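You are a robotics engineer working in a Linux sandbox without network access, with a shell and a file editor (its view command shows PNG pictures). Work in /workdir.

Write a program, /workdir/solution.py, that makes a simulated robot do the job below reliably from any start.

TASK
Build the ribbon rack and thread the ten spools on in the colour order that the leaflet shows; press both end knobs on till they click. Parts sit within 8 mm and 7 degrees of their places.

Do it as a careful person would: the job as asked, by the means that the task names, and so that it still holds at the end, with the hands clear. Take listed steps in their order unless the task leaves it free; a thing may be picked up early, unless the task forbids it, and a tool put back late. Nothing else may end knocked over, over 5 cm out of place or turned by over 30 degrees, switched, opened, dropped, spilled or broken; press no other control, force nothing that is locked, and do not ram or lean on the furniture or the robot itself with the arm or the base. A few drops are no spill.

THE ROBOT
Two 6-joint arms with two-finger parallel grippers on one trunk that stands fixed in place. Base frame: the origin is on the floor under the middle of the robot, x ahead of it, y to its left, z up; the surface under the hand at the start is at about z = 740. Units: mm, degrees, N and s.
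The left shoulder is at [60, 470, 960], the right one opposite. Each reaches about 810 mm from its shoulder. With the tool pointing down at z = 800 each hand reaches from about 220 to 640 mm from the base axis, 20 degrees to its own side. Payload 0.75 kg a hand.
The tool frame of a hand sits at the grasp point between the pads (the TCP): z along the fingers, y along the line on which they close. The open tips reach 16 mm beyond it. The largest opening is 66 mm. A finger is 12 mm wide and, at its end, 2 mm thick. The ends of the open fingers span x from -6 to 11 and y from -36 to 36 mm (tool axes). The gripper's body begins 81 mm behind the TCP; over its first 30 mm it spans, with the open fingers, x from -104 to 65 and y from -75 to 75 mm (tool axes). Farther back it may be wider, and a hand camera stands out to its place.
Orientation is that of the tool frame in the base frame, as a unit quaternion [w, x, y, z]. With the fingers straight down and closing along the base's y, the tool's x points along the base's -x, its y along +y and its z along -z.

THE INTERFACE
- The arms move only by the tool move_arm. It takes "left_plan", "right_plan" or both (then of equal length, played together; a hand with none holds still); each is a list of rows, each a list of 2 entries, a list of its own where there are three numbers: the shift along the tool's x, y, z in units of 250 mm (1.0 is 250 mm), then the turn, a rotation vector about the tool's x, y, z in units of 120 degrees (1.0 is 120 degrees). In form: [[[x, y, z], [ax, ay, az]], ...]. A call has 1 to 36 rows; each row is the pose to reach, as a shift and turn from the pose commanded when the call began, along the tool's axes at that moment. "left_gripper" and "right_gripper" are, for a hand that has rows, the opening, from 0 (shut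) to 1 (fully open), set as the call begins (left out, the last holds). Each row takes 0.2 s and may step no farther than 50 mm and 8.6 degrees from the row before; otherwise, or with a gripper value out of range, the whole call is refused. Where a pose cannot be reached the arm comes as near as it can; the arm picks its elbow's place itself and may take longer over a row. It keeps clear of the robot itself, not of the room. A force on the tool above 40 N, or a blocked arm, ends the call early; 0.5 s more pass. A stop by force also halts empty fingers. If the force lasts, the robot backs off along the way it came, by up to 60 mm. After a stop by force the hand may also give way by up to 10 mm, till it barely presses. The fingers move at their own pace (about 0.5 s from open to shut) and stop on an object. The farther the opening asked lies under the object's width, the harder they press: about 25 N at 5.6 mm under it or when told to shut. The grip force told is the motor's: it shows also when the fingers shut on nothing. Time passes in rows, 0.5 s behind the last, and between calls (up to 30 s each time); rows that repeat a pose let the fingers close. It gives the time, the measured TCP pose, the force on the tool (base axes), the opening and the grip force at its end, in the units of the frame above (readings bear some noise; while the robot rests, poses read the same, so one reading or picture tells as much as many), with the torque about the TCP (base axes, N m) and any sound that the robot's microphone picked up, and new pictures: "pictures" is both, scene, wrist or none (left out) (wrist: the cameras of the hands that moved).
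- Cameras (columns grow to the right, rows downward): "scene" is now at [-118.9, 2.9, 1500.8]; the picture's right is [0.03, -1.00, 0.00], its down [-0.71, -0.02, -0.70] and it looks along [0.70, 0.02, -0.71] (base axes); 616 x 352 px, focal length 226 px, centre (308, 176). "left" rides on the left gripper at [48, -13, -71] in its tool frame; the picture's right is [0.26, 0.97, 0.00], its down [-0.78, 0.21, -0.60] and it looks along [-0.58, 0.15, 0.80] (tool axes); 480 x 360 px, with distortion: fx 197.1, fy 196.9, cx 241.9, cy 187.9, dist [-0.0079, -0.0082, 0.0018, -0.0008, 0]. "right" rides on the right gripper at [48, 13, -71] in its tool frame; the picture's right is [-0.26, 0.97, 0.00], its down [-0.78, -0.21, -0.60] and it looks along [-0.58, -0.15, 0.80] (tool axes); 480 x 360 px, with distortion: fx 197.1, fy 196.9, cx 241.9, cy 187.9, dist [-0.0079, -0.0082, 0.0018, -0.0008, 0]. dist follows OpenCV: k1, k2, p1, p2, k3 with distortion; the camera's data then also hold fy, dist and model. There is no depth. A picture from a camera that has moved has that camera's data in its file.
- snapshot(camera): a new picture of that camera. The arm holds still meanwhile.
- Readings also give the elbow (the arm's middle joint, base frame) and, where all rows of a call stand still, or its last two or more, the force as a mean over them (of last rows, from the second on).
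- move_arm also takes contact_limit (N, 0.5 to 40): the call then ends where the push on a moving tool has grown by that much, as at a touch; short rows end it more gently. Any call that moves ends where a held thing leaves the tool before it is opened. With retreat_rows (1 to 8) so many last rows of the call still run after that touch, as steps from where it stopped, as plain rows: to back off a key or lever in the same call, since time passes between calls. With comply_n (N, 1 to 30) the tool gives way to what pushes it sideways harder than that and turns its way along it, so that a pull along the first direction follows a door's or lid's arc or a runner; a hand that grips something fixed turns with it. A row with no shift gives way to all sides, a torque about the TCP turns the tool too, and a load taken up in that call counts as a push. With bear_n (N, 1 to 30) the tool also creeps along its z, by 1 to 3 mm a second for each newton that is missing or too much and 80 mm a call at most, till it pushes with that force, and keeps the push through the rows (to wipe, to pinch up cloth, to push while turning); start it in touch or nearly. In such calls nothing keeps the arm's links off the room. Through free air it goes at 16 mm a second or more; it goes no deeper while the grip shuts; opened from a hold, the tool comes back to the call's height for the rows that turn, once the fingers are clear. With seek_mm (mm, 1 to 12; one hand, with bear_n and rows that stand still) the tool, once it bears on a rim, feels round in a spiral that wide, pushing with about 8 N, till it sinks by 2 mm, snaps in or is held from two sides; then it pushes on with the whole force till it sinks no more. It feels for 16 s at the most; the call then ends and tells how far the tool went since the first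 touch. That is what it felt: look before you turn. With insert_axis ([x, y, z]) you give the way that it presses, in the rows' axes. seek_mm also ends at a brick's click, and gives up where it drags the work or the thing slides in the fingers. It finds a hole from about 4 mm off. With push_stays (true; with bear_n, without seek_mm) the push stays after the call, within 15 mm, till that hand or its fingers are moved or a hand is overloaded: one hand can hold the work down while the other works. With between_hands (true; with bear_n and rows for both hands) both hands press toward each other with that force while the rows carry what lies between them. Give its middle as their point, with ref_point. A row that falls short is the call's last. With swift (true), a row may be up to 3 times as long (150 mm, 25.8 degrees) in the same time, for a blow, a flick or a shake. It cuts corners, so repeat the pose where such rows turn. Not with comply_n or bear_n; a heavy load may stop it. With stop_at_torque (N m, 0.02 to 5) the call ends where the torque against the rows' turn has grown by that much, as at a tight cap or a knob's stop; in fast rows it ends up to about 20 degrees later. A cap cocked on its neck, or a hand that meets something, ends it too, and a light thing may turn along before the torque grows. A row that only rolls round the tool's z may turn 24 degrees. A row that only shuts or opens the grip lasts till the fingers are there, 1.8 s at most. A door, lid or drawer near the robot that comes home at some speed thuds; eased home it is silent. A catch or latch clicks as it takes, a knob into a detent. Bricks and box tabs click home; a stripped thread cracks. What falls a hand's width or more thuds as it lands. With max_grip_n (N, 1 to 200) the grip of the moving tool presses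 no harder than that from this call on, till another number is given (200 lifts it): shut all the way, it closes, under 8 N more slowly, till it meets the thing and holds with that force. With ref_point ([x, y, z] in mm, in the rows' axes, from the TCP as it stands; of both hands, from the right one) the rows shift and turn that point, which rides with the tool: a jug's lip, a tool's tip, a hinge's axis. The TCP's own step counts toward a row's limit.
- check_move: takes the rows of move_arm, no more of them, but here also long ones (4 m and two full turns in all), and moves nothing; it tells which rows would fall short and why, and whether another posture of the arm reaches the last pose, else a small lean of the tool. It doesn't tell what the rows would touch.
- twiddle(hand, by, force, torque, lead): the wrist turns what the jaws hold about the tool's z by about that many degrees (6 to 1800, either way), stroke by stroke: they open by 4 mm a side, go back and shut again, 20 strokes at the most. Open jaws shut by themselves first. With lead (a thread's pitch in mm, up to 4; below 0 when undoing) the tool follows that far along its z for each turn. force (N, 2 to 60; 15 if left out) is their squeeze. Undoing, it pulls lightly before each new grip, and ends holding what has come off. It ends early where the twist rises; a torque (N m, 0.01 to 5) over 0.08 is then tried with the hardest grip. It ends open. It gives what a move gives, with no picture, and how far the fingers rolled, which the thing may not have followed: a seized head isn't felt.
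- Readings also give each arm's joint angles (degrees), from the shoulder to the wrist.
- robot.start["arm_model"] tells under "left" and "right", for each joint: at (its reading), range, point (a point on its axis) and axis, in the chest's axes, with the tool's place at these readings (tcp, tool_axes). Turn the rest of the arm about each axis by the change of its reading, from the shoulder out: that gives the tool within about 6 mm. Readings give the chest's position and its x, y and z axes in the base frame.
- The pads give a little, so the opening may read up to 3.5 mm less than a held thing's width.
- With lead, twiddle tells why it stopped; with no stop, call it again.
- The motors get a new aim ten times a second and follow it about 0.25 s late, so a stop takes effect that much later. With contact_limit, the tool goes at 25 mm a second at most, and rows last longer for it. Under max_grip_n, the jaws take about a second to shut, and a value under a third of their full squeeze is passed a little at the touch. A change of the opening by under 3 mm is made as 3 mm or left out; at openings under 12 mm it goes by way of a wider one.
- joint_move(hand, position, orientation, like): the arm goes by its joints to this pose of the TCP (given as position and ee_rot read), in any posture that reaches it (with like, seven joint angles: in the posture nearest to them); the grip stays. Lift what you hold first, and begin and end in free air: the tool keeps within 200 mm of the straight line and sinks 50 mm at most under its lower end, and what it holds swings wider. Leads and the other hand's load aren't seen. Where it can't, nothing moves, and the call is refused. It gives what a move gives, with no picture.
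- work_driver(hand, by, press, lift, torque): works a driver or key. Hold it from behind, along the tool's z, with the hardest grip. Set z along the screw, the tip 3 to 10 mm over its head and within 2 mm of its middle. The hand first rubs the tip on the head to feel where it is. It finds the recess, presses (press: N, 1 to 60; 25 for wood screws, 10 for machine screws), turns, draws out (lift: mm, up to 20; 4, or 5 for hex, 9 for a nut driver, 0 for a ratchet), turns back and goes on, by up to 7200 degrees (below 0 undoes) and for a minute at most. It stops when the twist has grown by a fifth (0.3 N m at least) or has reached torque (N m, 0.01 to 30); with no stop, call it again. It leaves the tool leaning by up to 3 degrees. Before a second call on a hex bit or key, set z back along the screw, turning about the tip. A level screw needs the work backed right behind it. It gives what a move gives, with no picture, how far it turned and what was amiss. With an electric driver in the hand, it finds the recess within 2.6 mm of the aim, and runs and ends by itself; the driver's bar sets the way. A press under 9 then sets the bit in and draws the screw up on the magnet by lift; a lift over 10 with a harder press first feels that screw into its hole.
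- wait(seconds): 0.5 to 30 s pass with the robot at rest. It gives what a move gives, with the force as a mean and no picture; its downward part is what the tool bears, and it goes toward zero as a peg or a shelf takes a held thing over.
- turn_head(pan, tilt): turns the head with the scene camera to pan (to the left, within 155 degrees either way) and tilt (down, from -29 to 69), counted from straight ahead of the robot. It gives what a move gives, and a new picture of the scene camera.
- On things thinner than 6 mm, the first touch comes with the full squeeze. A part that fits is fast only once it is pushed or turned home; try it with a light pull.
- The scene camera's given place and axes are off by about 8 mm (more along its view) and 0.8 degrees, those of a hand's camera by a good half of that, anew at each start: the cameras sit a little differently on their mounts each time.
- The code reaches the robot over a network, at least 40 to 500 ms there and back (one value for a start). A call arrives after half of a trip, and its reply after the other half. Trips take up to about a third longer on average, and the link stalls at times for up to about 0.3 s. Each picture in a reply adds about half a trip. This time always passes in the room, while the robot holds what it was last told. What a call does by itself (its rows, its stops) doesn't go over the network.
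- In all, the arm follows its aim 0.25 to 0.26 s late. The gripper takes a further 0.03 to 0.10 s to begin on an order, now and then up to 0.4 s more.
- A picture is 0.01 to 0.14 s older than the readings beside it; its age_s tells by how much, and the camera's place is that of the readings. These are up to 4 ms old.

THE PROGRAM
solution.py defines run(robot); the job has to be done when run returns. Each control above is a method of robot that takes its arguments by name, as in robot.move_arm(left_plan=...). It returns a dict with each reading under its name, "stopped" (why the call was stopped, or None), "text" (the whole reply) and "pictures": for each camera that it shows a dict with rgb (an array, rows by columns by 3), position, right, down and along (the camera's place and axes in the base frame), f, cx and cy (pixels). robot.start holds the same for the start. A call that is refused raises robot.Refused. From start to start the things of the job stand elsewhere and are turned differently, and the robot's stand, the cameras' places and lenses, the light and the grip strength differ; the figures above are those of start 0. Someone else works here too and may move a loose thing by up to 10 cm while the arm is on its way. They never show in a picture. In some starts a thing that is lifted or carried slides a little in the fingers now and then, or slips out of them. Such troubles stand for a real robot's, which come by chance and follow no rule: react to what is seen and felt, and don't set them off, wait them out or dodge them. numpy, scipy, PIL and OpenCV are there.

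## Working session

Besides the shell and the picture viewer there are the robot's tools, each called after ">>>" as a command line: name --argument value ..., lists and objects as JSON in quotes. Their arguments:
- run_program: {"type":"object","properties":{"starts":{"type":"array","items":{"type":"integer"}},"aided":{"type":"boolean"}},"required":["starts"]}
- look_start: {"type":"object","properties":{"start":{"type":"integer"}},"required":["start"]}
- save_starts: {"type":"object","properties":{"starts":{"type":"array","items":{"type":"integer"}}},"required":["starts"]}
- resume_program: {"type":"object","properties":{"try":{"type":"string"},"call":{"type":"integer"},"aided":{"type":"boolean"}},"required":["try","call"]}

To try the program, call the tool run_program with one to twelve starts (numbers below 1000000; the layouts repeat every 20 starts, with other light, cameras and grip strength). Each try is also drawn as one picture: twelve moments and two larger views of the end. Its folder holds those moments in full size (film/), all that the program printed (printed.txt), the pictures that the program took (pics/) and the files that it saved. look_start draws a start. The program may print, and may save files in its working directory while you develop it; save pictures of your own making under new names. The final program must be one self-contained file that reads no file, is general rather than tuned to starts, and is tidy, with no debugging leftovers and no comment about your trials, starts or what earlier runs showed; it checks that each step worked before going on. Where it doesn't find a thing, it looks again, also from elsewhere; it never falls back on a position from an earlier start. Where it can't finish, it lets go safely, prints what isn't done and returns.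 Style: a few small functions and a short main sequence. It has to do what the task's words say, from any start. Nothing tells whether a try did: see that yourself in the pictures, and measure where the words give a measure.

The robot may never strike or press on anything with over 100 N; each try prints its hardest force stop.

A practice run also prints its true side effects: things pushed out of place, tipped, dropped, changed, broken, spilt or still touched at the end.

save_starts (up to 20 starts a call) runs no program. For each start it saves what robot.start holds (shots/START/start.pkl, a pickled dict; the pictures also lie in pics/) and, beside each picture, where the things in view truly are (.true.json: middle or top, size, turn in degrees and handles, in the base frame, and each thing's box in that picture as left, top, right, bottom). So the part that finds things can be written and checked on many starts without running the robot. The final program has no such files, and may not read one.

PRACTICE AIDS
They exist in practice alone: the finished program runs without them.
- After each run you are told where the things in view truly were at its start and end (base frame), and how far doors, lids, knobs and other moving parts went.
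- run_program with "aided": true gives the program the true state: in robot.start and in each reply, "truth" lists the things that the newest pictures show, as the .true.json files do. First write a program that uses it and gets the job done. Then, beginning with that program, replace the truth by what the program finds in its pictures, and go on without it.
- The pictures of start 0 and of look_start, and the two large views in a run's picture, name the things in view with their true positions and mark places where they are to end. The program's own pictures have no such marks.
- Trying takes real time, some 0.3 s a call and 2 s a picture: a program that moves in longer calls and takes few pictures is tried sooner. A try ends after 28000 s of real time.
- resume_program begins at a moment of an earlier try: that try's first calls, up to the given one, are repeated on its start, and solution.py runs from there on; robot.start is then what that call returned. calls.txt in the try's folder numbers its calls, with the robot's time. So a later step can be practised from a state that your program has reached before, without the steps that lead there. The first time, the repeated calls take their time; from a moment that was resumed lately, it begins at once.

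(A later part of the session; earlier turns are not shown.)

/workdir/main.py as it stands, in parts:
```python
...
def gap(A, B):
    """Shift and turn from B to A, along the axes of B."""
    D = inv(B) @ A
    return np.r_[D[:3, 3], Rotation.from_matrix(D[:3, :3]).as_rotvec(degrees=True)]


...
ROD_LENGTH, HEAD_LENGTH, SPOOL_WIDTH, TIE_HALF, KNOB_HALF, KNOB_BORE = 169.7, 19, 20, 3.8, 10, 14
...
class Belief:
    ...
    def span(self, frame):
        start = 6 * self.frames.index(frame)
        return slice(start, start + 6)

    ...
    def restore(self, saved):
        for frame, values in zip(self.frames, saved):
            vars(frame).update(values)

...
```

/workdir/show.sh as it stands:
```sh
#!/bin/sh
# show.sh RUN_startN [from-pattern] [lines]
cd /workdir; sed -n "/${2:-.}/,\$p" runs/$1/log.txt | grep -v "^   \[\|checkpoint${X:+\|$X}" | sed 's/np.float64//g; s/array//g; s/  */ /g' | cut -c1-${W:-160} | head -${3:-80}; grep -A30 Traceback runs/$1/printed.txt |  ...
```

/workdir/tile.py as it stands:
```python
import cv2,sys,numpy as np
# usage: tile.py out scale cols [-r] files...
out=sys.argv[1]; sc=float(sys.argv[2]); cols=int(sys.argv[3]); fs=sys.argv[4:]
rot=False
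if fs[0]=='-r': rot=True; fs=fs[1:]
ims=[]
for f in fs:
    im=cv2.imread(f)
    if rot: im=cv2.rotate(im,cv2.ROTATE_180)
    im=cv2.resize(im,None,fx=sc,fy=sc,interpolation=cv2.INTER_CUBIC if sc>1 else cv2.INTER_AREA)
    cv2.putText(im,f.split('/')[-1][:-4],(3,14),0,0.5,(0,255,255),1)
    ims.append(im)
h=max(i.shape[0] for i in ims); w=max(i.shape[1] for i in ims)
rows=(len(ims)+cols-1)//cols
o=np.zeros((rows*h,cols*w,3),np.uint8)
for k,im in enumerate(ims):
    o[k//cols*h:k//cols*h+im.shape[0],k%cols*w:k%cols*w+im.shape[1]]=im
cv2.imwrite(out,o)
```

```bash
cd /workdir && for r in 035_start0 035_start5 035_start9 035_start17 035_start19 036_start1009; do echo "--- $r"; sed -n '/##### fit_tie/,$p' runs/$r/log.txt | grep "#####\|advance to -\|feed\|confirm ('[kt]\|!!\|grasp" | sed 's/np.float64//g; s/array//g; s/  */ /g; s/tilt.*F \[.*\]//; s/\[[0-9-]*\] //' | awk '/#####/{if(l)print l; l=$2; next} /advance/{sub(/ advance to [-0-9]*: at/,""); a=$0; next} {if(a){l=l " |" a; a=""}; l=l " |" $0} END{print l}' | cut -c1-330; done
```

```text
--- 035_start0
fit_tie | feed 6: left 2.7 | feed 7: left 3.0 | confirm ('tie bar', True, ([-75.56, 181.77, 16.27, -2.52, 1.19, -54.99])) | grasp ('left', 7.2) | -11.6 [1.2 0.9]   | feed 13: left 1.6 | confirm ('tie bar', True, ([ 1.17, -127.96, 64.14, -2.28, -1.4 , 1.18]))
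fit_knob | feed 5: left 2.9 | confirm ('knob', True, ([-150.4 , 109.6 , 11.67, -1.6 , 0. , 0.33])) | grasp ('left', 20.1) | grasp ('right', 22.4) | -8.2 [ 0.6 -1.2]   | feed 7: left 2.1 | confirm ('knob', True, ([ 0.15, -167.86, -1.63, -0.64, 0. , -0.05])) | confirm ('knob', True, ([ -0.1 , -167.59, -0.9 , -0.22, 0. , 0.36])) |!
fit_knob | confirm ('knob', True, ([ -0.14, -167.35, -1.1 , 0.03, 0. , 0.18]))
fit_knob | feed 5: left 2.9 | confirm ('knob', True, ([-150.34, 172.91, 11.73, -0.16, -0. , 0.35])) |!! FAILURE in grasp: the fingers missed the knob @ ['grasp']
fit_knob | confirm ('knob', True, ([-149.91, 172.8 , 12.97, -3.26, -0.02, -0.38])) | grasp ('left', 22.4) | -8.9 [ 0.2 -0. ]   | feed 6: left 0.6 | confirm ('knob', True, ([ 0.63, -165.87, -1.18, 0.54, -0. , 0.38])) | confirm ('knob', True, ([ 0.29, -165.87, -0.8 , 0.52, 0. , 0.14]))
--- 035_start5
fit_tie | confirm ('tie bar', True, ([ 5.16, 175.87, 16.05, 1.2 , -0.01, -0.09])) | grasp ('left', 7.2) | -10.5 [-1.9 0.5]   | feed 14: left 2.0 | confirm ('tie bar', True, ([ -1.98, -131.33, 65.46, -1.55, -0.09, -0.27]))
fit_knob | feed 5: left 3.8 | confirm ('knob', True, ([-150.49, 109.65, 11.87, -0.63, 0. , 0.22])) | grasp ('left', 22.5) | -7.9 [ 0.3 -0.8]   | feed 7: left 2.5 | confirm ('knob', True, ([ -0.06, -167.53, -1.17, 0.66, -0. , 1.39])) | confirm ('knob', True, ([ -0.43, -167.21, -0.85, 0.26, -0. , 1.05]))
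fit_knob | confirm ('knob', True, ([-150.37, 172.78, 11.86, -0.48, -0. , 0.11])) | grasp ('left', 22.5) | -8.5 [ 0. -1.]   | feed 7: left 1.3 | confirm ('knob', True, ([ 0.53, -167.61, -1.51, -0.45, 0. , -0.41])) | confirm ('knob', True, ([ 0.32, -167.68, -0.67, -0.54, 0. , -0.46])) |!! FAILURE in fit_knob: a knob did not click 
fit_knob | confirm ('knob', True, ([ 0.1 , -167.61, -0.57, -0.85, 0. , -0.33])) |!! FAILURE in fit_knob: a knob did not click @ ['fit_knob']
fit_knob | confirm ('knob', True, ([ 0.03, -167.46, -0.73, -0.68, -0. , -0.59])) |!! FAILURE in fit_knob: a knob did not click @ ['fit_knob']
fit_knob | confirm ('knob', True, ([ -0.1 , -167.51, -0.6 , -0.6 , -0. , -0.47]))
--- 035_start9
fit_tie | feed 6: left 3.3 | feed 6: left 3.3 | confirm ('tie bar', True, ([ 4.83, 175.79, 15.97, 0.09, -0.27, 179.92])) | grasp ('left', 7.3) | grasp ('right', 7.3) | grasp ('left', 7.3) |!! FAILURE in fit_tie: no hand reaches there @ ['fit_tie', 'thread', 'insert', 'bring', 'best']
fit_tie | grasp ('right', 7.3) | feed 7: left 1.2 | grasp ('left', 7.3) | grasp ('right', 8.2) |!! FAILURE in fit_tie: no hand reaches there @ ['fit_tie', 'thread', 'insert', 'bring', 'best']
fit_tie | confirm ('tie bar', True, ([-190.98, -141.53, 16.12, 178.23, -14.98, -0.32])) | grasp ('right', 7.3) | -8.6 [ 0.2 -1.1]   | feed 14: left 2.3 | confirm ('tie bar', True, ([ 0.55, -132.53, 64.56, 0.76, -0.79, 0.04]))
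fit_knob | feed 5: left 2.5 | confirm ('knob', True, ([-150.3 , 109.64, 11.68, -1.17, 0. , 0.28])) | grasp ('left', 20.1) | grasp ('right', 22.4) | -7.8 [ 0.5 -0.9]   | feed 8: left 2.3 | confirm ('knob', True, ([ 0.79, -167.6 , -1.43, -0.38, 0. , 0.13])) | confirm ('knob', True, ([ 0.53, -167.95, -1.04, -0.42, 0. , 0.39])) |!! 
fit_knob | confirm ('knob', True, ([ 0.53, -168.1 , -0.78, -0.54, 0. , 0.86])) |!! FAILURE in fit_knob: a knob did not click @ ['fit_knob']
fit_knob | confirm ('knob', True, ([ 0.46, -168.1 , -0.63, -0.64, 0. , 1.31])) |!! FAILURE in fit_knob: a knob did not click @ ['fit_knob']
fit_knob | confirm ('knob', True, ([ 0.4 , -167.98, -0.63, -0.7 , 0. , 1.06]))
fit_knob | feed 6: left 2.1 | confirm ('knob', True, ([-150.1 , 172.6 , 11.77, 0.05, -0. , 0.01])) | grasp ('left', 22.4) | -9.3 [-0.6 0.1]   | feed 6: left 1.4 | confirm ('knob', True, ([ 0.03, -167.33, -1.09, -1.19, 0. , -0.49])) | confirm ('knob', True, ([ -0.09, -167.24, -0.88, -1.04, 0. , -0.23])) |!! FAILURE in fit_knob: a
fit_knob | confirm ('knob', True, ([ -0.14, -167.15, -0.82, -0.61, 0. , 0.04]))
--- 035_start17
fit_tie | feed 10: left 3.3 | feed 6: left 3.0 | confirm ('tie bar', True, ([-26.22, 191.6 , 16.14, 0.74, 0.05, 0.6 ])) | grasp ('left', 7.0) | grasp ('right', 7.0) | grasp ('left', 8.1) |!! FAILURE in fit_tie: no hand reaches there @ ['fit_tie', 'thread', 'insert', 'bring', 'best']
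fit_tie | grasp ('right', 7.0) | grasp ('left', 7.0) |!! FAILURE in hand_over: no hand reaches there @ ['hand_over', 'meeting', 'best']
fit_tie | confirm ('tie bar', True, ([-91.8 , 160.32, 17.01, 2.2 , 1.52, -99.69])) | grasp ('left', 7.0) | grasp ('right', 7.0) | grasp ('left', 7.3) |!! FAILURE in fit_tie: no hand reaches there @ ['fit_tie', 'thread', 'insert', 'bring', 'best']
fit_tie | grasp ('right', 7.0) | feed 6: left 1.4 | grasp ('left', 7.0) | grasp ('right', 7.0) | -10.9 [ 1.4 -0.3]   | feed 11: left 1.6 | confirm ('tie bar', True, ([ 1.49, -130.29, 65.26, 0.46, -0.02, 0.35]))
fit_knob | confirm ('knob', True, ([-150.37, 109.51, 11.99, -1.15, 0. , 0.04])) | grasp ('left', 20.0) | grasp ('right', 22.4) | -7.6 [ 0.3 -0.6]   | feed 8: left 2.4 | confirm ('knob', True, ([ 0.45, -167.4 , -1.33, -0.62, 0. , 0.55])) | confirm ('knob', True, ([ -0.29, -168.26, -0.82, -0.54, -0. , 0.43])) |!! FAILURE in fit_kn
fit_knob | confirm ('knob', True, ([ -0.32, -168.16, -0.74, -0.68, -0. , 0.53]))
fit_knob | confirm ('knob', True, ([-150.31, 172.59, 11.98, 0.27, -0. , 0.26])) | grasp ('left', 20.0) | grasp ('right', 23.0) | -8.2 [-0.1 -0.7]   | feed 7: left 0.8 | confirm ('knob', True, ([ 0.62, -167.36, -1.3 , -0.59, 0. , -0.27])) | confirm ('knob', True, ([ 0.37, -167.63, -0.56, -0.41, 0. , 0.33]))
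--- 035_start19
fit_tie | feed 6: left 3.8 | feed 5: left 3.1 | confirm ('tie bar', True, ([132.27, 216.99, 7.07, -2.15, 0.42, -6.65])) | grasp ('left', 7.0) | grasp ('right', 7.0) | -10.8 [2. 1.1]   | feed 14: left 1.9 | confirm ('tie bar', True, ([ 1.25, -126.19, 64.33, 0.67, -0.6 , -0.59]))
fit_knob | feed 5: left 2.5 | confirm ('knob', True, ([-150.35, 109.52, 12.01, -1.31, -0. , 0.44])) | grasp ('left', 20.2) | grasp ('right', 22.9) | -8.1 [-0.2 -0.4]   | feed 7: left 1.6 | confirm ('knob', True, ([ 0.61, -167.41, -1.24, -0.57, -0. , -0.51])) | confirm ('knob', True, ([ 0.36, -167.62, -0.55, 0.08, 0. , 0.07]))
fit_knob | feed 5: left 2.7 | confirm ('knob', True, ([-150.11, 172.68, 12.15, -0.68, 0. , 0.25])) | grasp ('left', 22.4) | -8.1 [-1.1 -0.5]   | feed 7: left 1.5 | confirm ('knob', True, ([ 0.52, -166.94, -0.83, 0.46, 0. , -0.03])) | confirm ('knob', True, ([ -0.11, -166.76, -0.63, 0.43, -0. , -0.02]))
--- 036_start1009
fit_tie | feed 6: left 3.5 | feed 7: left 2.8 | confirm ('tie bar', True, ([ 5.21, 175.95, 15.89, 0.11, -1.07, 179.98])) | grasp ('left', 7.1) | grasp ('right', 7.1) | grasp ('left', 7.1) |!! FAILURE in fit_tie: no hand reaches there @ ['fit_tie', 'thread', 'insert', 'bring', 'best']
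fit_tie | grasp ('right', 6.9) | grasp ('left', 7.1) | grasp ('right', 7.1) |!! FAILURE in fit_tie: no hand reaches there @ ['fit_tie', 'thread', 'insert', 'bring', 'best']
fit_tie | confirm ('tie bar', True, ([-170.79, -217.8 , 17.04, 139.38, -113.81, 1.44])) | grasp ('right', 7.1) | -9.0 [ 0.7 -0.8]   | feed 15: left 2.6 | confirm ('tie bar', True, ([ 0.71, -129.9 , 65.66, 1.24, 0.36, -0.3 ]))
fit_knob | feed 6: left 2.7 | confirm ('knob', True, ([-150.43, 109.5 , 11.76, -0.78, 0. , 0.04])) | grasp ('left', 20.2) | grasp ('right', 22.4) | -8.1 [-0.7 -0.5]   | feed 7: left 1.4 | confirm ('knob', True, ([ 1.23, -168.29, -1.67, -0.11, 0. , 0.02])) | confirm ('knob', True, ([ 0.02, -169.44, -0.88, 0.04, 0. , 0.43])) | fee
fit_knob | feed 5: left 3.1 | confirm ('knob', True, ([-150.19, 172.78, 11.81, -0.53, -0. , 0.54])) | grasp ('left', 22.4) | -6.5 [-1.3 -0.1]   | feed 9: left 3.0 |!! FAILURE in confirm: the knob is not where it should be @ ['confirm']
fit_knob | feed 15: left 3.9 | confirm ('knob', True, ([ -46.33, -173.29, 12.11, -18.84, 114.63, -110.63])) | grasp ('right', 22.7) | -5.1 [ 3.8 -0.9]   | feed 8: left 3.2 |!! FAILURE in fit_knob: the knob missed the rod @ ['fit_knob', 'thread', 'withdraw']
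fit_knob | feed 15: left 3.4 | confirm ('knob', False, ([-167.05, -140.29, 15.74, -44.46, 95.52, -99.23])) | grasp ('right', 20.0) | -8.9 [3.4 2.1]   | feed 4: left 3.9 |!! FAILURE in fit_knob: the knob missed the rod @ ['fit_knob', 'thread', 'withdraw']
fit_knob | feed 21: left 3.8 | -6.8 [ 1.8 -1.8]   | feed 9: left 1.7 |!! FAILURE in confirm: the knob is not where it should be @ ['confirm']
fit_knob |!! FAILURE in confirm: the rod is not where it should be @ ['confirm'] |!! FAILURE in find: the rod is nowhere to be seen @ ['find'] |!! FAILURE in find: the rod is nowhere to be seen @ ['find']
```

```bash
cd /workdir && python tile.py view/a.png 0.8 2 runs/036_start1009/ov/{599,605,616,625}.jpg
```

```text
(no output)
```

View /workdir/view/a.png

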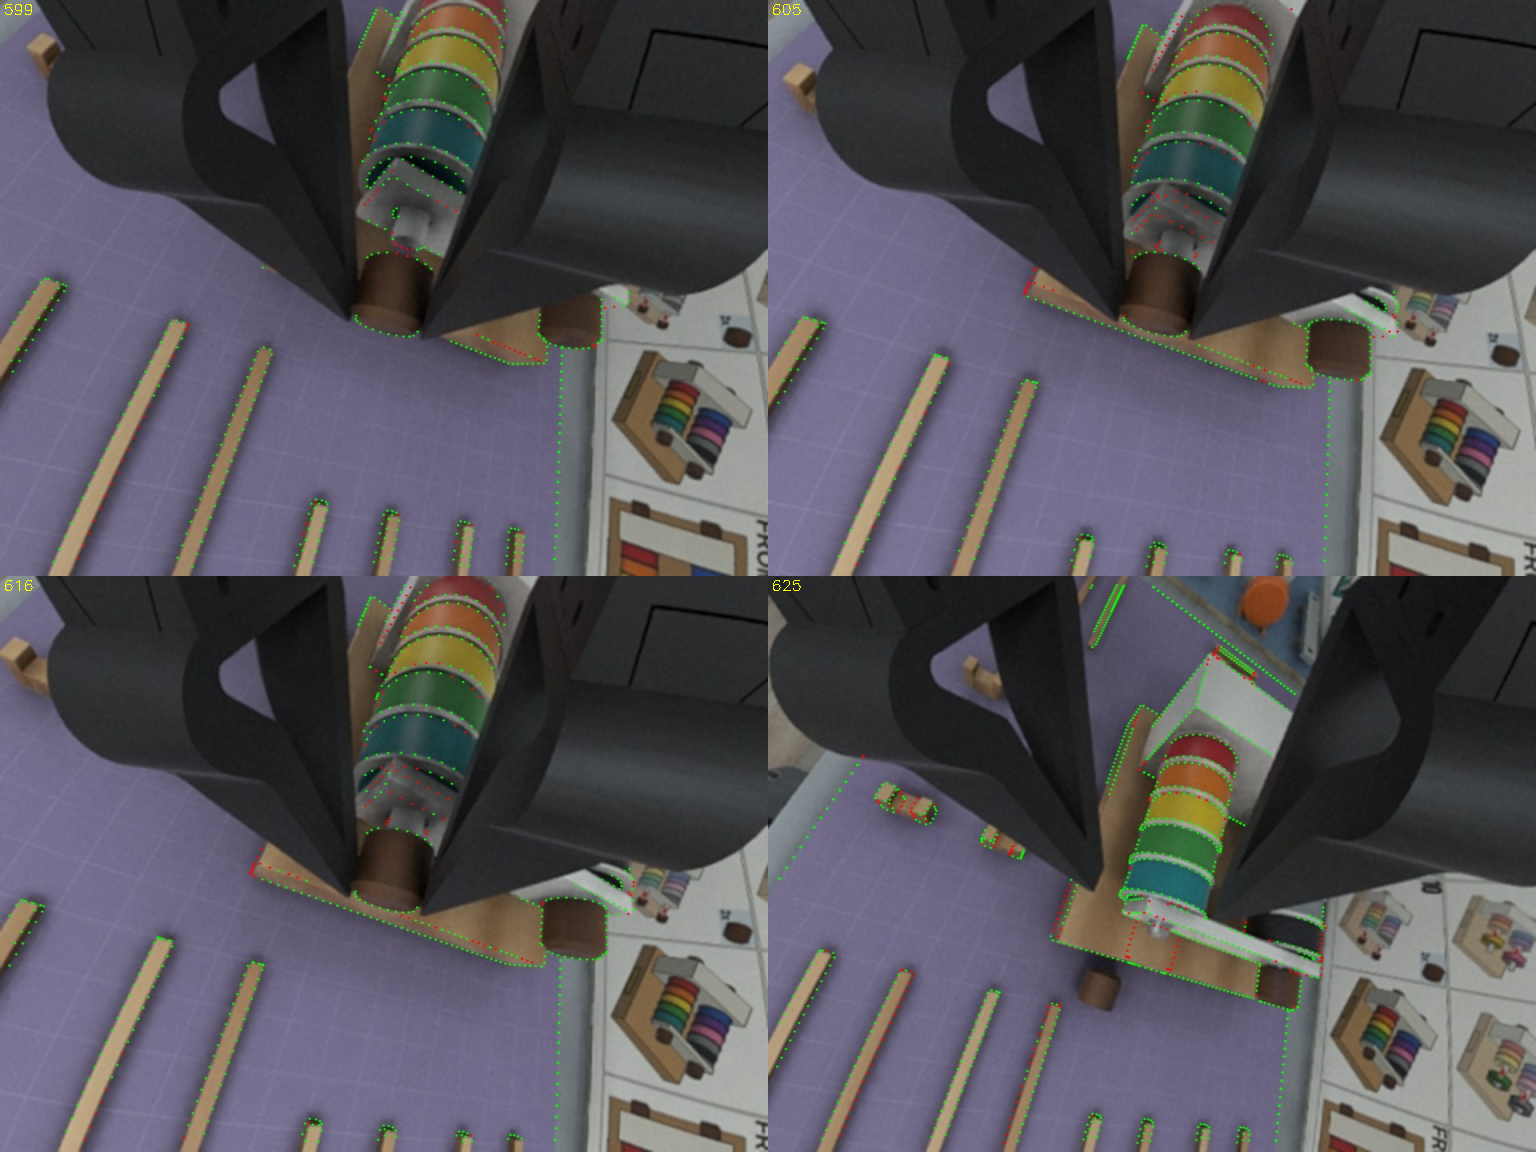

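```bash
cd /workdir && X='advance to [0-9]\|held' W=170 ./show.sh 036_start1005 '##### fit_spool rod pink spool time 558' 100 | head -90; python tile.py view/a.png 0.8 2 runs/036_start1005/ov/{405,406,407,410}.jpg; ls runs/036_start1005/ov | tail -8
```

```text
##### fit_spool rod pink spool time 558.1
== push home rod
[277] left camera 0.2s kit:445/0.86/0.87 rod:40/0.72/0.51
 [277-277] confirm ('rod', True, ([42.74, 22.03, 69.58, 1.13, -0.01, 0.68]))
 [277-280] approach ('left', (0.7), ([ 0.01, -0.74, -0.67]), ([ 0.77, 3.81, -0.33]))
 [280-281] feed 5: left 2.7
[286] left camera 0.2s kit:476/0.88/0.88 rod:40/0.75/0.55
 [275-286] push_home 1.1
== pick pink spool
 choose 0.4s left tool z [ 0.43 -0.5 -0.75] x [ 0.25 0.87 -0.43] at [-5.63 6.5 9.75]
[288] left camera 0.1s kit:206/0.96/0.89 pink:143/0.85/0.52
 [288-288] confirm ('pink spool', True, ([ 79. , -263.23, 23.89, 0.24, 0. , 0.04]))
[289] left camera 0.1s kit:134/0.96/0.90 pink:142/0.85/0.48
 [288-293] grasp ('left', 45.9)
[294] left camera 0.1s kit:185/0.94/0.84 pink:122/0.87/0.59
[295] left camera 0.7s kit:60/0.78/0.85 pink:100/0.76/0.42
[296] left camera 0.6s kit:59/0.93/0.88 grey:16/0.69/0.20! blue:23/0.13/0.55! pink:71/0.68/0.38
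[297] left camera 0.6s kit:50/0.96/0.86 purple:40/0.28/0.39! blue:43/0.19/0.45! pink:54/0.57/0.29?
 advance to -1: at 1.2 [-0.2 0. ] tilt [ 0.1 -0. -0.3] F [12.5 -7.9 -5.4] 
 advance to -6: at -3.0 [-2.8 1.7] tilt [-0. 0.2 -0.4] F [13.5 -9.8 -3.7] 
 advance to -12: at -6.3 [-2. 1.9] tilt [-0.3 -0.2 -0.2] F [10.8 -8.6 -3.5] BLOCKED
== feel
 advance to -12: at -9.8 [-1.6 3.4] tilt [ 0. -0. -0.2] F [13.1 -8.6 -3.6] 
 [301-302] feel [ 0. -0.15 1.74]
[303] left camera 2.5s kit:61/0.87/0.54 yellow:18/0.11/0.22! blue:101/0.04/0.22! pink:47/0.68/0.28?
 [303-306] feed 18: left 1.6
 [306-308] borne False
[309] left camera 2.7s kit:75/1.00/0.85 pink:122/0.80/0.48
!! [309] FAILURE in fit_spool: the pink spool missed the rod @ ['fit_spool', 'thread', 'withdraw']
== recover False
##### fit_spool rod pink spool time 643.9
== push home rod
== hand over pink spool
[313] left camera 0.2s kit:524/0.91/0.83 rod:0/0.00/-1.00? pink:122/0.81/0.56
[314] right camera 0.4s kit:930/0.87/0.80 rod:9/0.22/-1.00? pink:86/0.90/0.71
[315] right camera 0.4s kit:737/0.89/0.82 rod:6/0.50/-1.00? pink:80/0.97/0.73
 [314-321] grasp ('right', 46.9)
[325] right camera 0.6s kit:708/0.87/0.84 rod:15/0.33/0.26? pink:112/0.95/0.76
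 [312-325] hand_over right
[327] left camera 0.2s kit:434/0.86/0.87 rod:36/0.78/0.65 pink:0/0.00/-1.00?
 [327-327] confirm ('rod', True, ([43.27, 48.93, 70.01, 1.32, 0.01, -0.44]))
 [327-330] approach ('left', (0.8), ([-0.01, -0.75, -0.66]), ([-0.03, 3.28, 0.3 ]))
 [330-335] feed 32: left 3.9
[340] left camera 0.2s kit:458/0.89/0.88 rod:39/0.74/0.54 pink:0/0.00/-1.00?
 [312-340] push_home 1.3
== hand over pink spool
[342] right camera 0.1s kit:61/0.95/0.86 rod:0/0.00/-1.00? pink:122/0.98/0.69
[343] left camera 0.2s kit:496/0.94/0.65 rod:19/0.68/-1.00? purple:21/0.29/0.41! blue:18/0.28/0.33! pink:44/0.93/0.58
[344] left camera 0.4s kit:502/0.90/0.67 rod:11/1.00/-1.00? pink:42/0.95/0.53
 [343-347] grasp ('left', 45.2)
[351] left camera 0.4s kit:488/0.93/0.69 rod:5/1.00/-1.00? pink:112/0.79/0.51
 [340-351] hand_over left
[352] left camera 2.8s kit:31/0.84/0.70 rod:0/0.00/-1.00? pink:75/0.72/0.46
[353] left camera 0.6s kit:29/0.66/0.59 base:16/0.00/0.57! rod:0/0.00/-1.00? grey:22/0.09/0.10! pink:49/0.71/0.36
[354] left camera 0.3s kit:25/0.56/0.55 base:16/0.00/0.51! rod:0/0.00/-1.00? pink:44/0.73/0.33?
 advance to -1: at -1.3 [-0.4 -0.5] tilt [0.1 0.3 0.2] F [12.3 -8.4 -0.6] 
 advance to -6: at -7.4 [-0. -0.3] tilt [0.1 0.3 0.1] F [14.7 -8.6 0.1] 
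 advance to -12: at -11.7 [-1.9 -0.5] tilt [0.1 0.2 0.1] F [13.4 -8.2 0.5] 
[359] left camera 3.1s kit:23/0.83/0.43 base:17/0.00/0.41! rod:6/0.33/-1.00? purple:21/0.19/0.30! yellow:18/0.06/0.02! pink:31/0.61/0.35?
 [359-361] feed 20: left -0.1
 [361-363] borne True
[366] left camera 2.3s kit:397/0.88/0.26? base:19/0.26/0.15! orange:41/0.27/0.02! red:79/0.08/0.18! pink:51/0.43/0.43
 [366-366] confirm ('pink spool', True, ([ 0.2 , -148.07, -3.26, -0.75, 0. , -1.47]))
##### fit_spool rod green spool time 780.8
== pick green spool
 choose 1.3s left tool z [ 0. -0.26 -0.97] x [-0. 0.97 -0.26] at [0. 0.78 2.9 ]
[367] left camera 0.2s kit:434/0.89/0.21! green:155/0.86/0.45
 [367-367] confirm ('green spool', True, ([-170.05, -319.32, 23.88, 0.14, 0. , 0.04]))
[368] left camera 0.2s kit:244/0.74/0.18! green:150/0.91/0.42 teal:40/0.45/0.21!
 [367-371] grasp ('left', 45.5)
[372] left camera 0.2s kit:346/0.95/0.22! green:119/0.83/0.49
[373] left camera 2.9s kit:165/0.82/0.25? green:76/0.70/0.38 orange:25/0.12/0.41! pink:22/0.23/0.31!
[374] left camera 2.1s kit:213/0.84/0.25? green:83/0.64/0.38 orange:16/0.00/0.34! yellow:75/0.25/0.30!
[375] left camera 1.7s kit:170/0.86/0.25? green:88/0.66/0.46 orange:19/0.16/0.43! grey:26/0.08/0.19! yellow:70/0.24/0.37!
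 advance to -1: at -0.6 [1. 1.5] tilt [ 0. -0.3 0.1] F [11.6 -8.7 -3.9] 
 advance to -6: at -5.0 [1.4 1.6] tilt [-0.1 -0.2 -0. ] F [11.7 -8.4 -3.2] 
 advance to -12: at -10.9 [0.5 0.7] tilt [-0.1 -0.2 -0.1] F [10.4 -8.2 -3.8] 
[380] left camera 2.4s kit:161/0.84/0.27? green:45/0.80/0.38 purple:24/0.12/0.35!
 [380-382] feed 13: left 1.6
 [382-384] borne True
[387] left camera 0.3s kit:519/0.70/0.26? green:60/0.77/0.50
 [387-387] confirm ('green spool', True, ([ 0.04, -151.9 , -3.31, 0.5 , 0. , 0.16]))
##### fit_spool rod grey spool time 829.1
== push home rod
[389] left camera 1.1s kit:428/0.83/0.20! base:136/0.83/0.15! upright:86/0.88/0.21! tie:100/0.59/0.22! rod:40/0.72/0.23! rod:42/0.69/0.23!
[390] left camera 2.2s kit:500/0.85/0.21! upright:67/0.63/0.21! tie:147/0.79/0.19! rod:55/0.64/0.36 purple:44/0.09/0.27! blue:116/0.17/0.33! pink:23/0.13/0.39!
 [389-390] confirm ('rod', False, ([43.17, 22.4 , 69.59, 1.3 , 0.01, -0.7 ]))
 [391-397] approach ('left', (0.7), ([-0.01, -0.74, -0.67]), ([1.8 , 4.32, 1.28]))
 [397-398] feed 6: left 3.0
[403] left camera 0.2s kit:458/0.82/0.19! base:132/0.81/0.14! upright:92/0.93/0.16! tie:133/0.74/0.21! rod:40/0.72/0.21! rod:44/0.59/0.22!
389.jpg
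390.jpg
403.jpg
405.jpg
406.jpg
407.jpg
410.jpg
411.jpg
```

View /workdir/view/a.png

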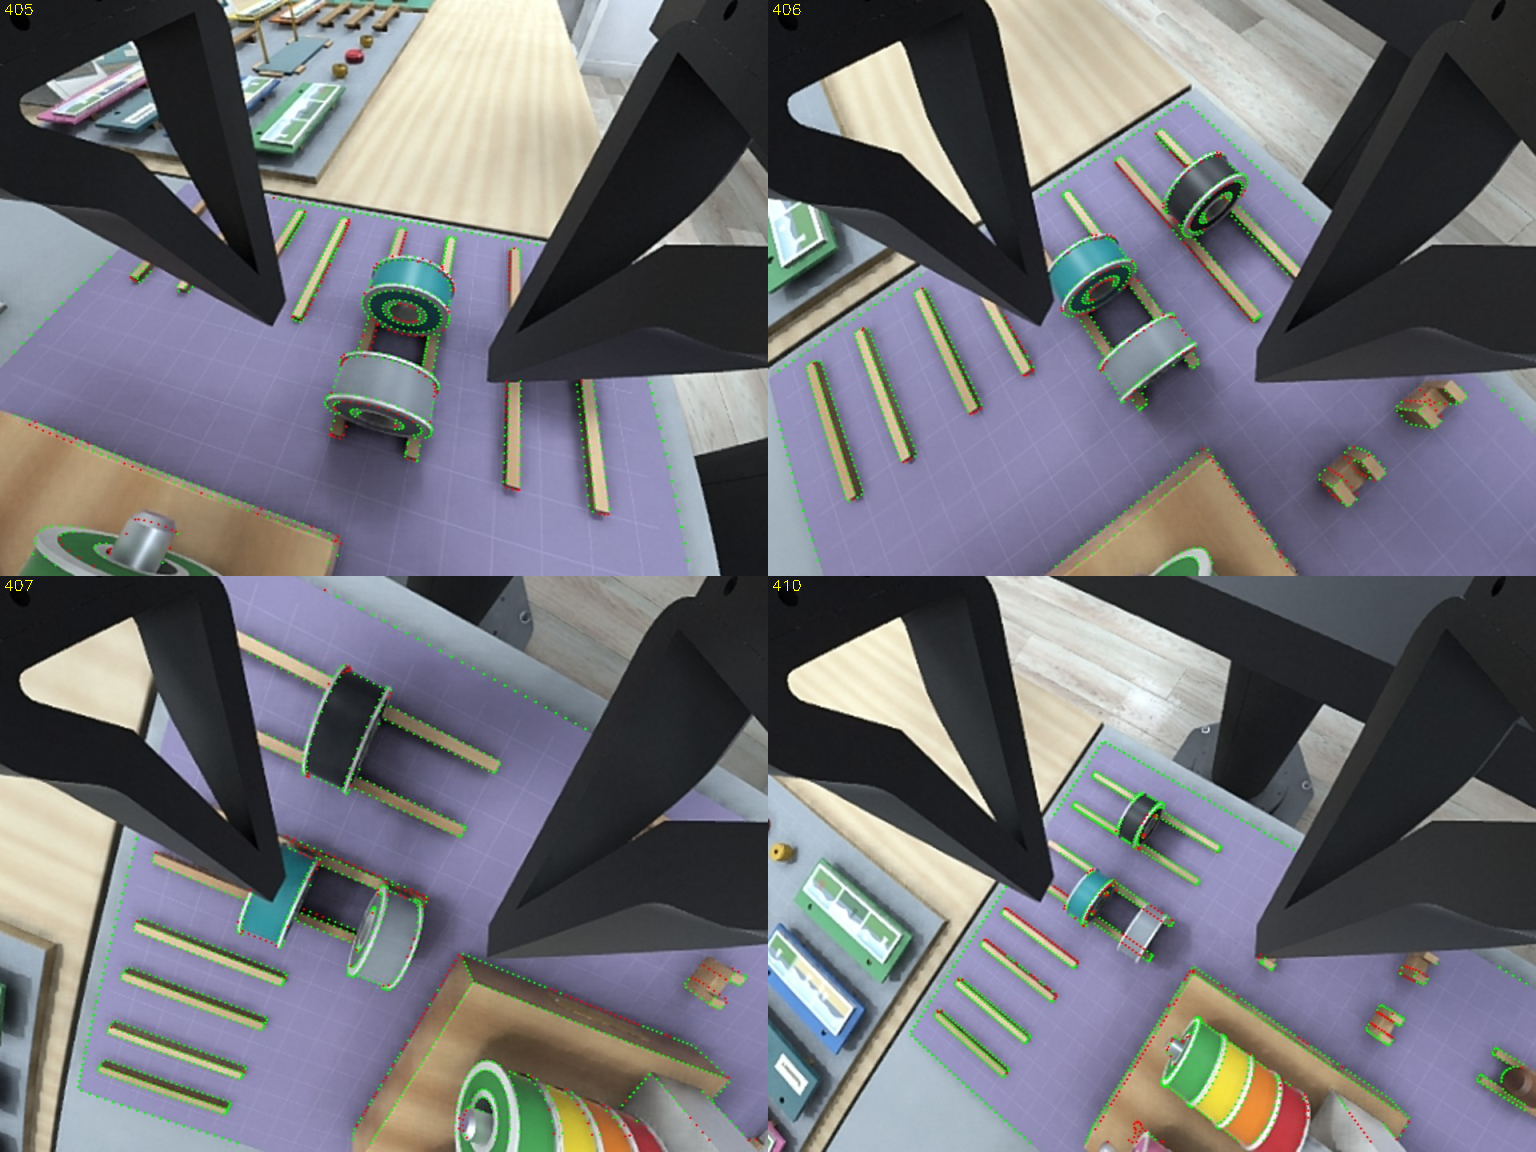

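```bash
cd /workdir && python tile.py view/b.png 0.55 3 runs/036_start1005/ov/{295,296,297,303,354,359}.jpg
```

```text
(no output)
```

View /workdir/view/b.png

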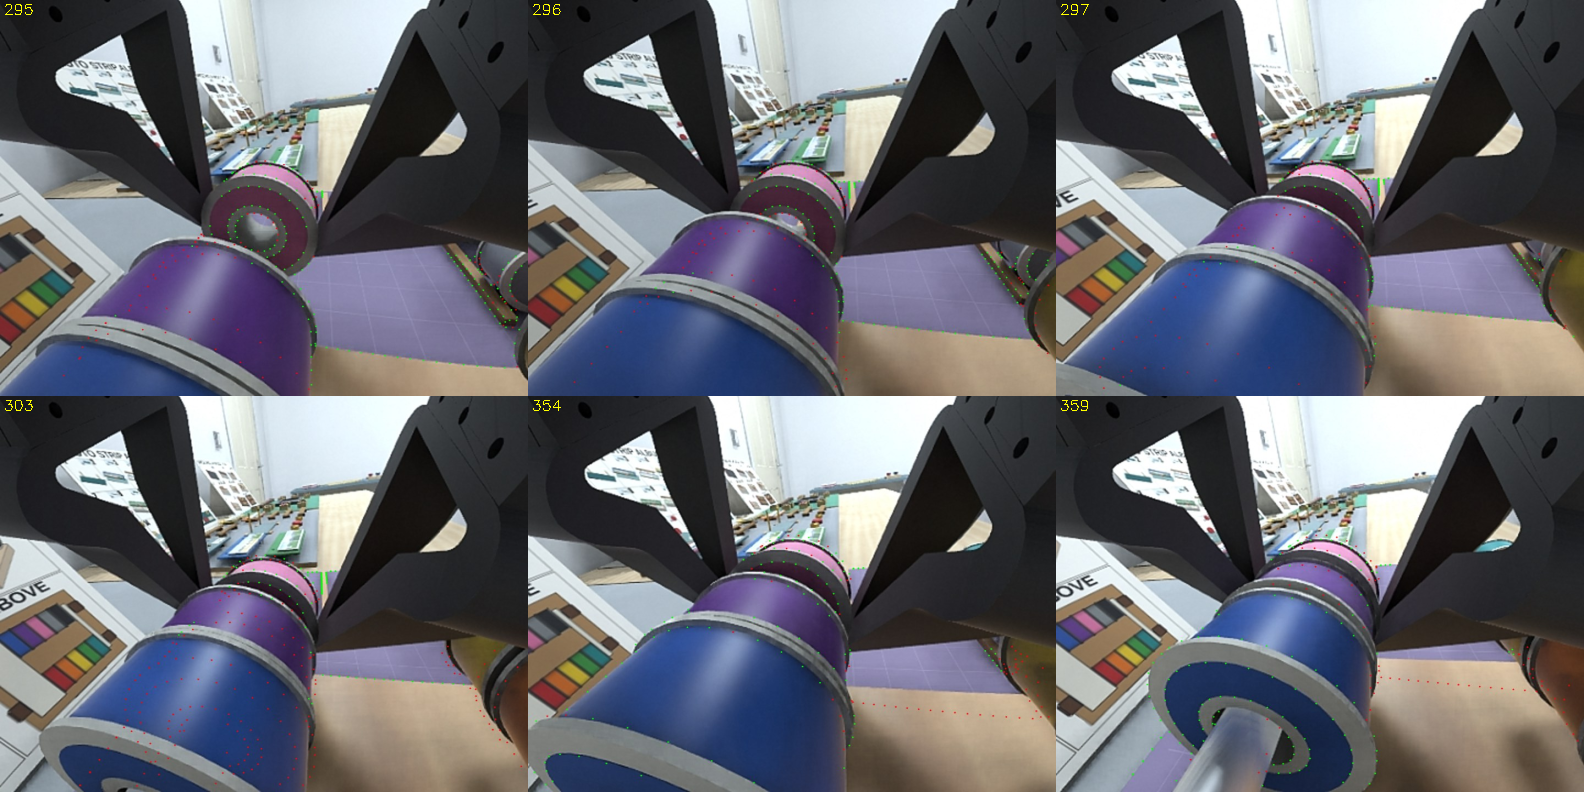

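```bash
cd /workdir && python - <<'E'
import cv2, numpy as np
ims=[]
for k in (633,653,654,658,661,709,711,716):
    im=cv2.imread(f'runs/036_start1009/ov/{k}.jpg'); c=im[170:490,290:690].copy(); cv2.putText(c,str(k),(2,14),0,.5,(0,255,255)); ims.append(c)
cv2.imwrite('view/a.png', np.vstack([np.hstack(ims[:4]),np.hstack(ims[4:])]))
E
```

```text
(no output)
```

View /workdir/view/a.png

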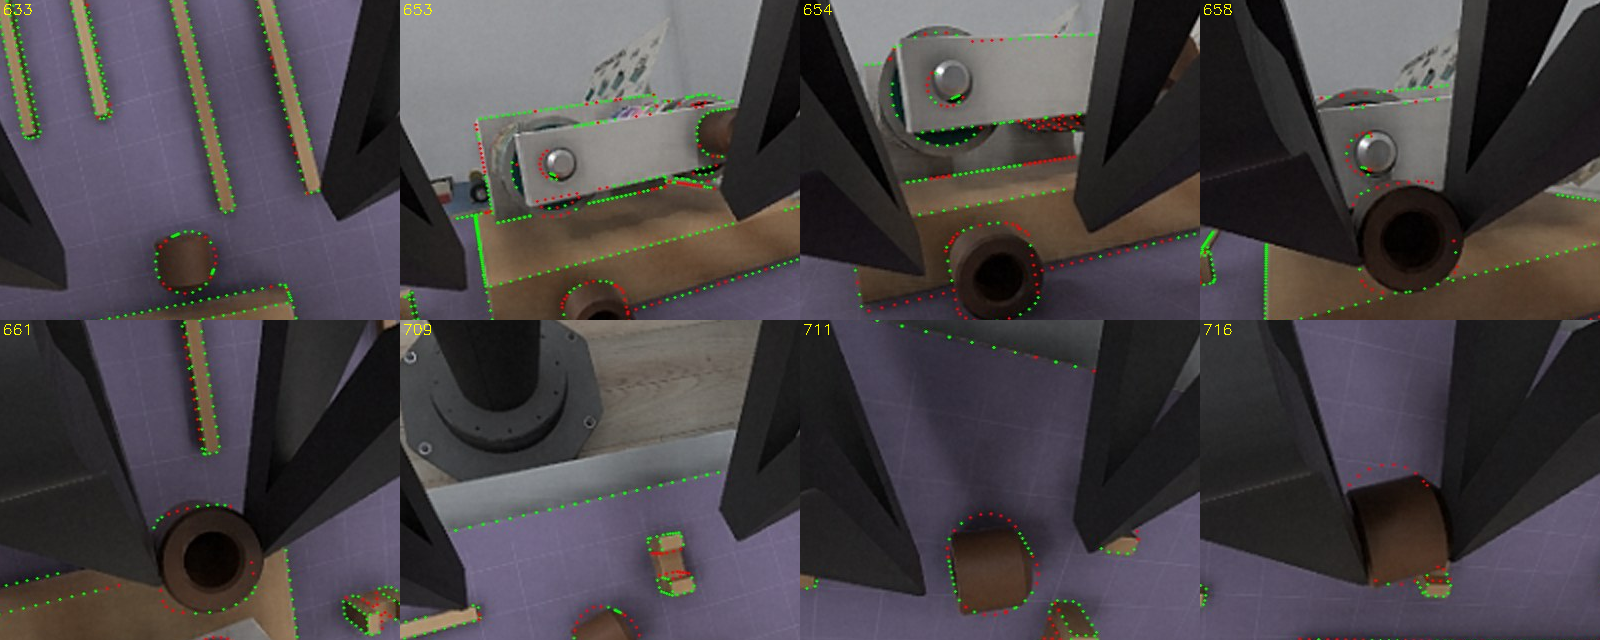

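```bash
cd /workdir && cat > t52.py <<'E'
from devtools import *
from main import *
for ck in sorted(os.listdir('runs/036_start1009/ck')):
    if not 470 <= int(ck[:3]) <= 662: continue
    b = restore(f'036_start1009/ck/{ck}'); rod = b.rods[1]; U = b.upright.pose
    tip = inv(U) @ rod.pose @ (0, -ROD_LENGTH, 0, 1)
    sd = np.sqrt(np.diag(b.belief.cov))
    print(ck[:3], 'base', gap(b.base.local, np.eye(4))[[0,1,5]], 'upr', gap(b.upright.local, np.eye(4))[[0,3,4,5]], 'tip', tip[:3].round(1), 'sd', sd[b.belief.span(rod)][[3,5]], 'spool x', np.array([s.local[0,3] for s in rod.threaded]).round(1), 'teal', (inv(U) @ rod.threaded[-1].pose)[:3, 3].round(1), 'tie', gap(b.tie.local, np.eye(4))[:3].round(1) if b.tie.parent is b.upright else '')
E
OMP_NUM_THREADS=1 python t52.py | sed 's/  */ /g' | cut -c1-210 | awk 'NR%2==1'
```

```text
470 base [ 0.06 -0.36 0.01] upr [0.12 1. 0.08 0.05] tip [ -43.3 -147.9 67.5] sd [0.09 0.09] spool x [-0.2 -0.3 0.1 0.1 0.2] teal [ -43.2 -130.7 64.6] tie 
473 base [-0.12 -0.28 0.04] upr [0.12 1.03 0.07 0.05] tip [ -43.3 -148. 67.5] sd [0.09 0.09] spool x [-0.2 -0.3 0.1 0.1 0.2] teal [ -43.2 -130.8 64.6] tie 
478 base [-0.11 -0.16 0.05] upr [0.12 1.13 0.08 0.05] tip [ -43.4 -148. 67.5] sd [0.09 0.09] spool x [-0.2 -0.3 0.1 0.1 0.1] teal [ -43.2 -130.8 64.6] tie 
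481 base [-0.16 -0.14 0.05] upr [0.12 1.16 0.08 0.05] tip [ -43.4 -148. 67.5] sd [0.09 0.09] spool x [-0.2 -0.3 0.1 0.1 0.1] teal [ -43.2 -130.8 64.6] tie 
489 base [ 0.22 0.98 -0.19] upr [0.11 0.67 0.08 0.04] tip [ -43.3 -148. 67.5] sd [0.09 0.09] spool x [-0.2 -0.3 0.1 0.1 0.2] teal [ -43.2 -130.7 64.6] tie 
500 base [ 0.12 -0.2 -0.03] upr [0.12 1.13 0.08 0.05] tip [ -41.7 -143.1 66.8] sd [0.18 0.16] spool x [-0.1 -0. -0.1 -0.1 0.3] teal [ -41.7 -111.3 64.2] tie [ 0.7 -129.9 65.7]
510 base [ 0.12 -0.36 -0.03] upr [0.11 1.15 0.08 0.06] tip [ -41.8 -143.1 66.9] sd [0.15 0.15] spool x [-0.1 -0.1 -0.1 -0.1 0.4] teal [ -41.7 -111.3 64.3] tie [ 0.6 -130. 65.7]
518 base [ 0.12 -0.36 -0.03] upr [0.11 1.15 0.08 0.06] tip [ -41.8 -143.1 66.9] sd [0.15 0.15] spool x [-0.1 -0.1 -0.1 -0.1 0.4] teal [ -41.7 -111.3 64.3] tie [ 0.6 -130. 65.7]
520 base [ 0.04 -0.26 -0.07] upr [0.11 1.17 0.08 0.06] tip [ -41.8 -143.1 67. ] sd [0.15 0.15] spool x [-0.1 -0.1 -0.1 -0.1 0.4] teal [ -41.7 -111.3 64.4] tie [ 0.6 -129.9 65.7]
528 base [ 0.02 -0.2 -0.07] upr [0.11 1.17 0.08 0.06] tip [ -41.8 -143.1 67. ] sd [0.15 0.15] spool x [-0.1 -0.1 -0.1 -0.1 0.4] teal [ -41.7 -111.3 64.4] tie [ 0.6 -129.9 65.8]
530 base [ 0. -0.23 -0.07] upr [0.11 1.13 0.08 0.06] tip [ -41.9 -143.1 67. ] sd [0.15 0.15] spool x [-0.1 -0.1 -0.1 -0.1 0.4] teal [ -41.7 -111.3 64.3] tie [ 0.5 -129.9 65.7]
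537 base [ 0.09 -0.13 -0.07] upr [0.11 1.25 0.08 0.05] tip [ -41.9 -143.1 66.9] sd [0.15 0.15] spool x [-0.1 -0.1 -0.1 -0.1 0.4] teal [ -41.8 -111.3 64.3] tie [ 0.5 -129.9 65.6]
545 base [-0.51 0.2 0.17] upr [0.11 1.25 0.08 0.06] tip [ -41.8 -143.1 67.2] sd [0.13 0.13] spool x [-0.2 -0.1 0. -0.1 0.3] teal [ -41.7 -111.3 64.5] tie [ 0.7 -129.7 65.7]
563 base [-0.31 0.15 0.02] upr [0.11 1.26 0.08 0.06] tip [ -41.8 -143.2 67.2] sd [0.12 0.13] spool x [-0.2 -0.1 0. -0.1 0.4] teal [ -41.7 -111.3 64.5] tie [ 0.6 -129.4 65.8]
568 base [ 0.1 -0.54 -0.04] upr [0.1 1.12 0.08 0.06] tip [ -41.9 -143.2 67.1] sd [0.11 0.13] spool x [-0.2 -0.2 0. -0.1 0.4] teal [ -41.8 -111.3 64.4] tie [ 0.6 -129.6 65.7]
578 base [-0.03 -0.34 0.1 ] upr [0.11 1. 0.08 0.06] tip [ -41.9 -147.6 67. ] sd [0.11 0.11] spool x [-0.2 -0.2 0. -0. 0.4] teal [ -41.8 -115.6 64.4] tie [ 0.6 -129.7 65.7]
589 base [-0.27 -0.16 0.08] upr [0.11 1.19 0.08 0.06] tip [ -43.1 -147.6 64.7] sd [0.39 0.29] spool x [-0.2 -0.2 0. -0. 0.4] teal [ -42.7 -115.5 62.5] tie [ 0.6 -129.7 65.7]
596 base [-0.27 -0.17 0.07] upr [0.11 1.19 0.08 0.06] tip [ -43.1 -147.6 64.7] sd [0.39 0.29] spool x [-0.2 -0.2 0. -0. 0.4] teal [ -42.7 -115.5 62.5] tie [ 0.6 -129.7 65.7]
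598 base [-0.33 0.01 0.05] upr [0.11 1.08 0.08 0.06] tip [ -43.1 -147.8 68.5] sd [0.2 0.13] spool x [-0.2 -0.1 0.1 -0.1 0.4] teal [ -42.7 -114.4 65.7] tie [ 0.4 -129.9 65.6]
605 base [-0.68 -0.05 -0.39] upr [0.12 0.78 0.08 0.06] tip [ -43.1 -147.7 68.2] sd [0.18 0.11] spool x [-0.2 -0.1 0.1 -0.1 0.4] teal [ -42.6 -113.7 65.4] tie [ 0.3 -129.9 65.6]
607 base [-0.44 0.08 -0.34] upr [0.12 0.89 0.08 0.06] tip [ -43.1 -147.5 68. ] sd [0.17 0.11] spool x [-0.2 -0.1 0.1 -0.1 0.4] teal [ -42.7 -113.3 65.2] tie [ 0.3 -129.7 65.7]
610 base [-0.43 0.08 -0.29] upr [0.13 0.92 0.08 0.05] tip [ -43.2 -147.5 67.9] sd [0.16 0.11] spool x [-0.2 -0.1 0.2 -0.1 0.4] teal [ -42.8 -113.2 65.2] tie [ 0.2 -129.7 65.6]
625 base [-0.21 -0.24 -0.35] upr [0.13 0.8 0.08 0.05] tip [ -44.2 -146.8 66.2] sd [0.27 0.18] spool x [-0.2 -0.1 0.1 -0.2 0.3] teal [ -43.6 -112.3 63.8] tie [ 0.2 -127.8 65.7]
627 base [-0.35 -0.11 -0.14] upr [0.13 0.99 0.08 0.05] tip [ -44.7 -146.7 66.9] sd [0.16 0.12] spool x [-0.3 -0.2 0.1 -0.2 0.3] teal [ -44.1 -112.2 64.5] tie [ 0.1 -127.5 65.7]
631 base [-0.2 0.01 -0.08] upr [0.13 1.09 0.08 0.04] tip [ -44.7 -146.7 67. ] sd [0.15 0.12] spool x [-0.3 -0.2 0.1 -0.2 0.2] teal [ -44.1 -112.2 64.6] tie [ 0.1 -127.4 65.7]
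635 base [-0.32 -0. -0.09] upr [0.13 1.15 0.08 0.04] tip [ -44.6 -138. 67.1] sd [0.13 0.1 ] spool x [-0.3 -0.2 0.1 -0.2 0.2] teal [ -44. -103.5 64.7] tie [ -0. -127.4 65.7]
653 base [-0.72 -0.04 0.06] upr [0.12 1.07 0.08 0.04] tip [ -43. -147.3 65.7] sd [0.17 0.17] spool x [-0.3 -0.2 0.1 -0.2 0.2] teal [ -42.8 -112.9 63.4] tie [ -0. -127.4 65.7]
658 base [-0.67 0.22 0.08] upr [0.12 0.98 0.09 0.04] tip [ -43.4 -147.7 66. ] sd [0.13 0.13] spool x [-0.3 -0.2 0.1 -0.2 0.2] teal [ -43.1 -113.2 63.6] tie [ -0. -127.4 65.7]
661 base [-0.64 0.1 0.08] upr [0.11 1.05 0.09 0.04] tip [ -43.6 -148.4 66.2] sd [0.12 0.12] spool x [-0.3 -0.2 0.1 -0.2 0.2] teal [ -43.3 -113.9 63.7] tie [ -0. -127.4 65.7]
```

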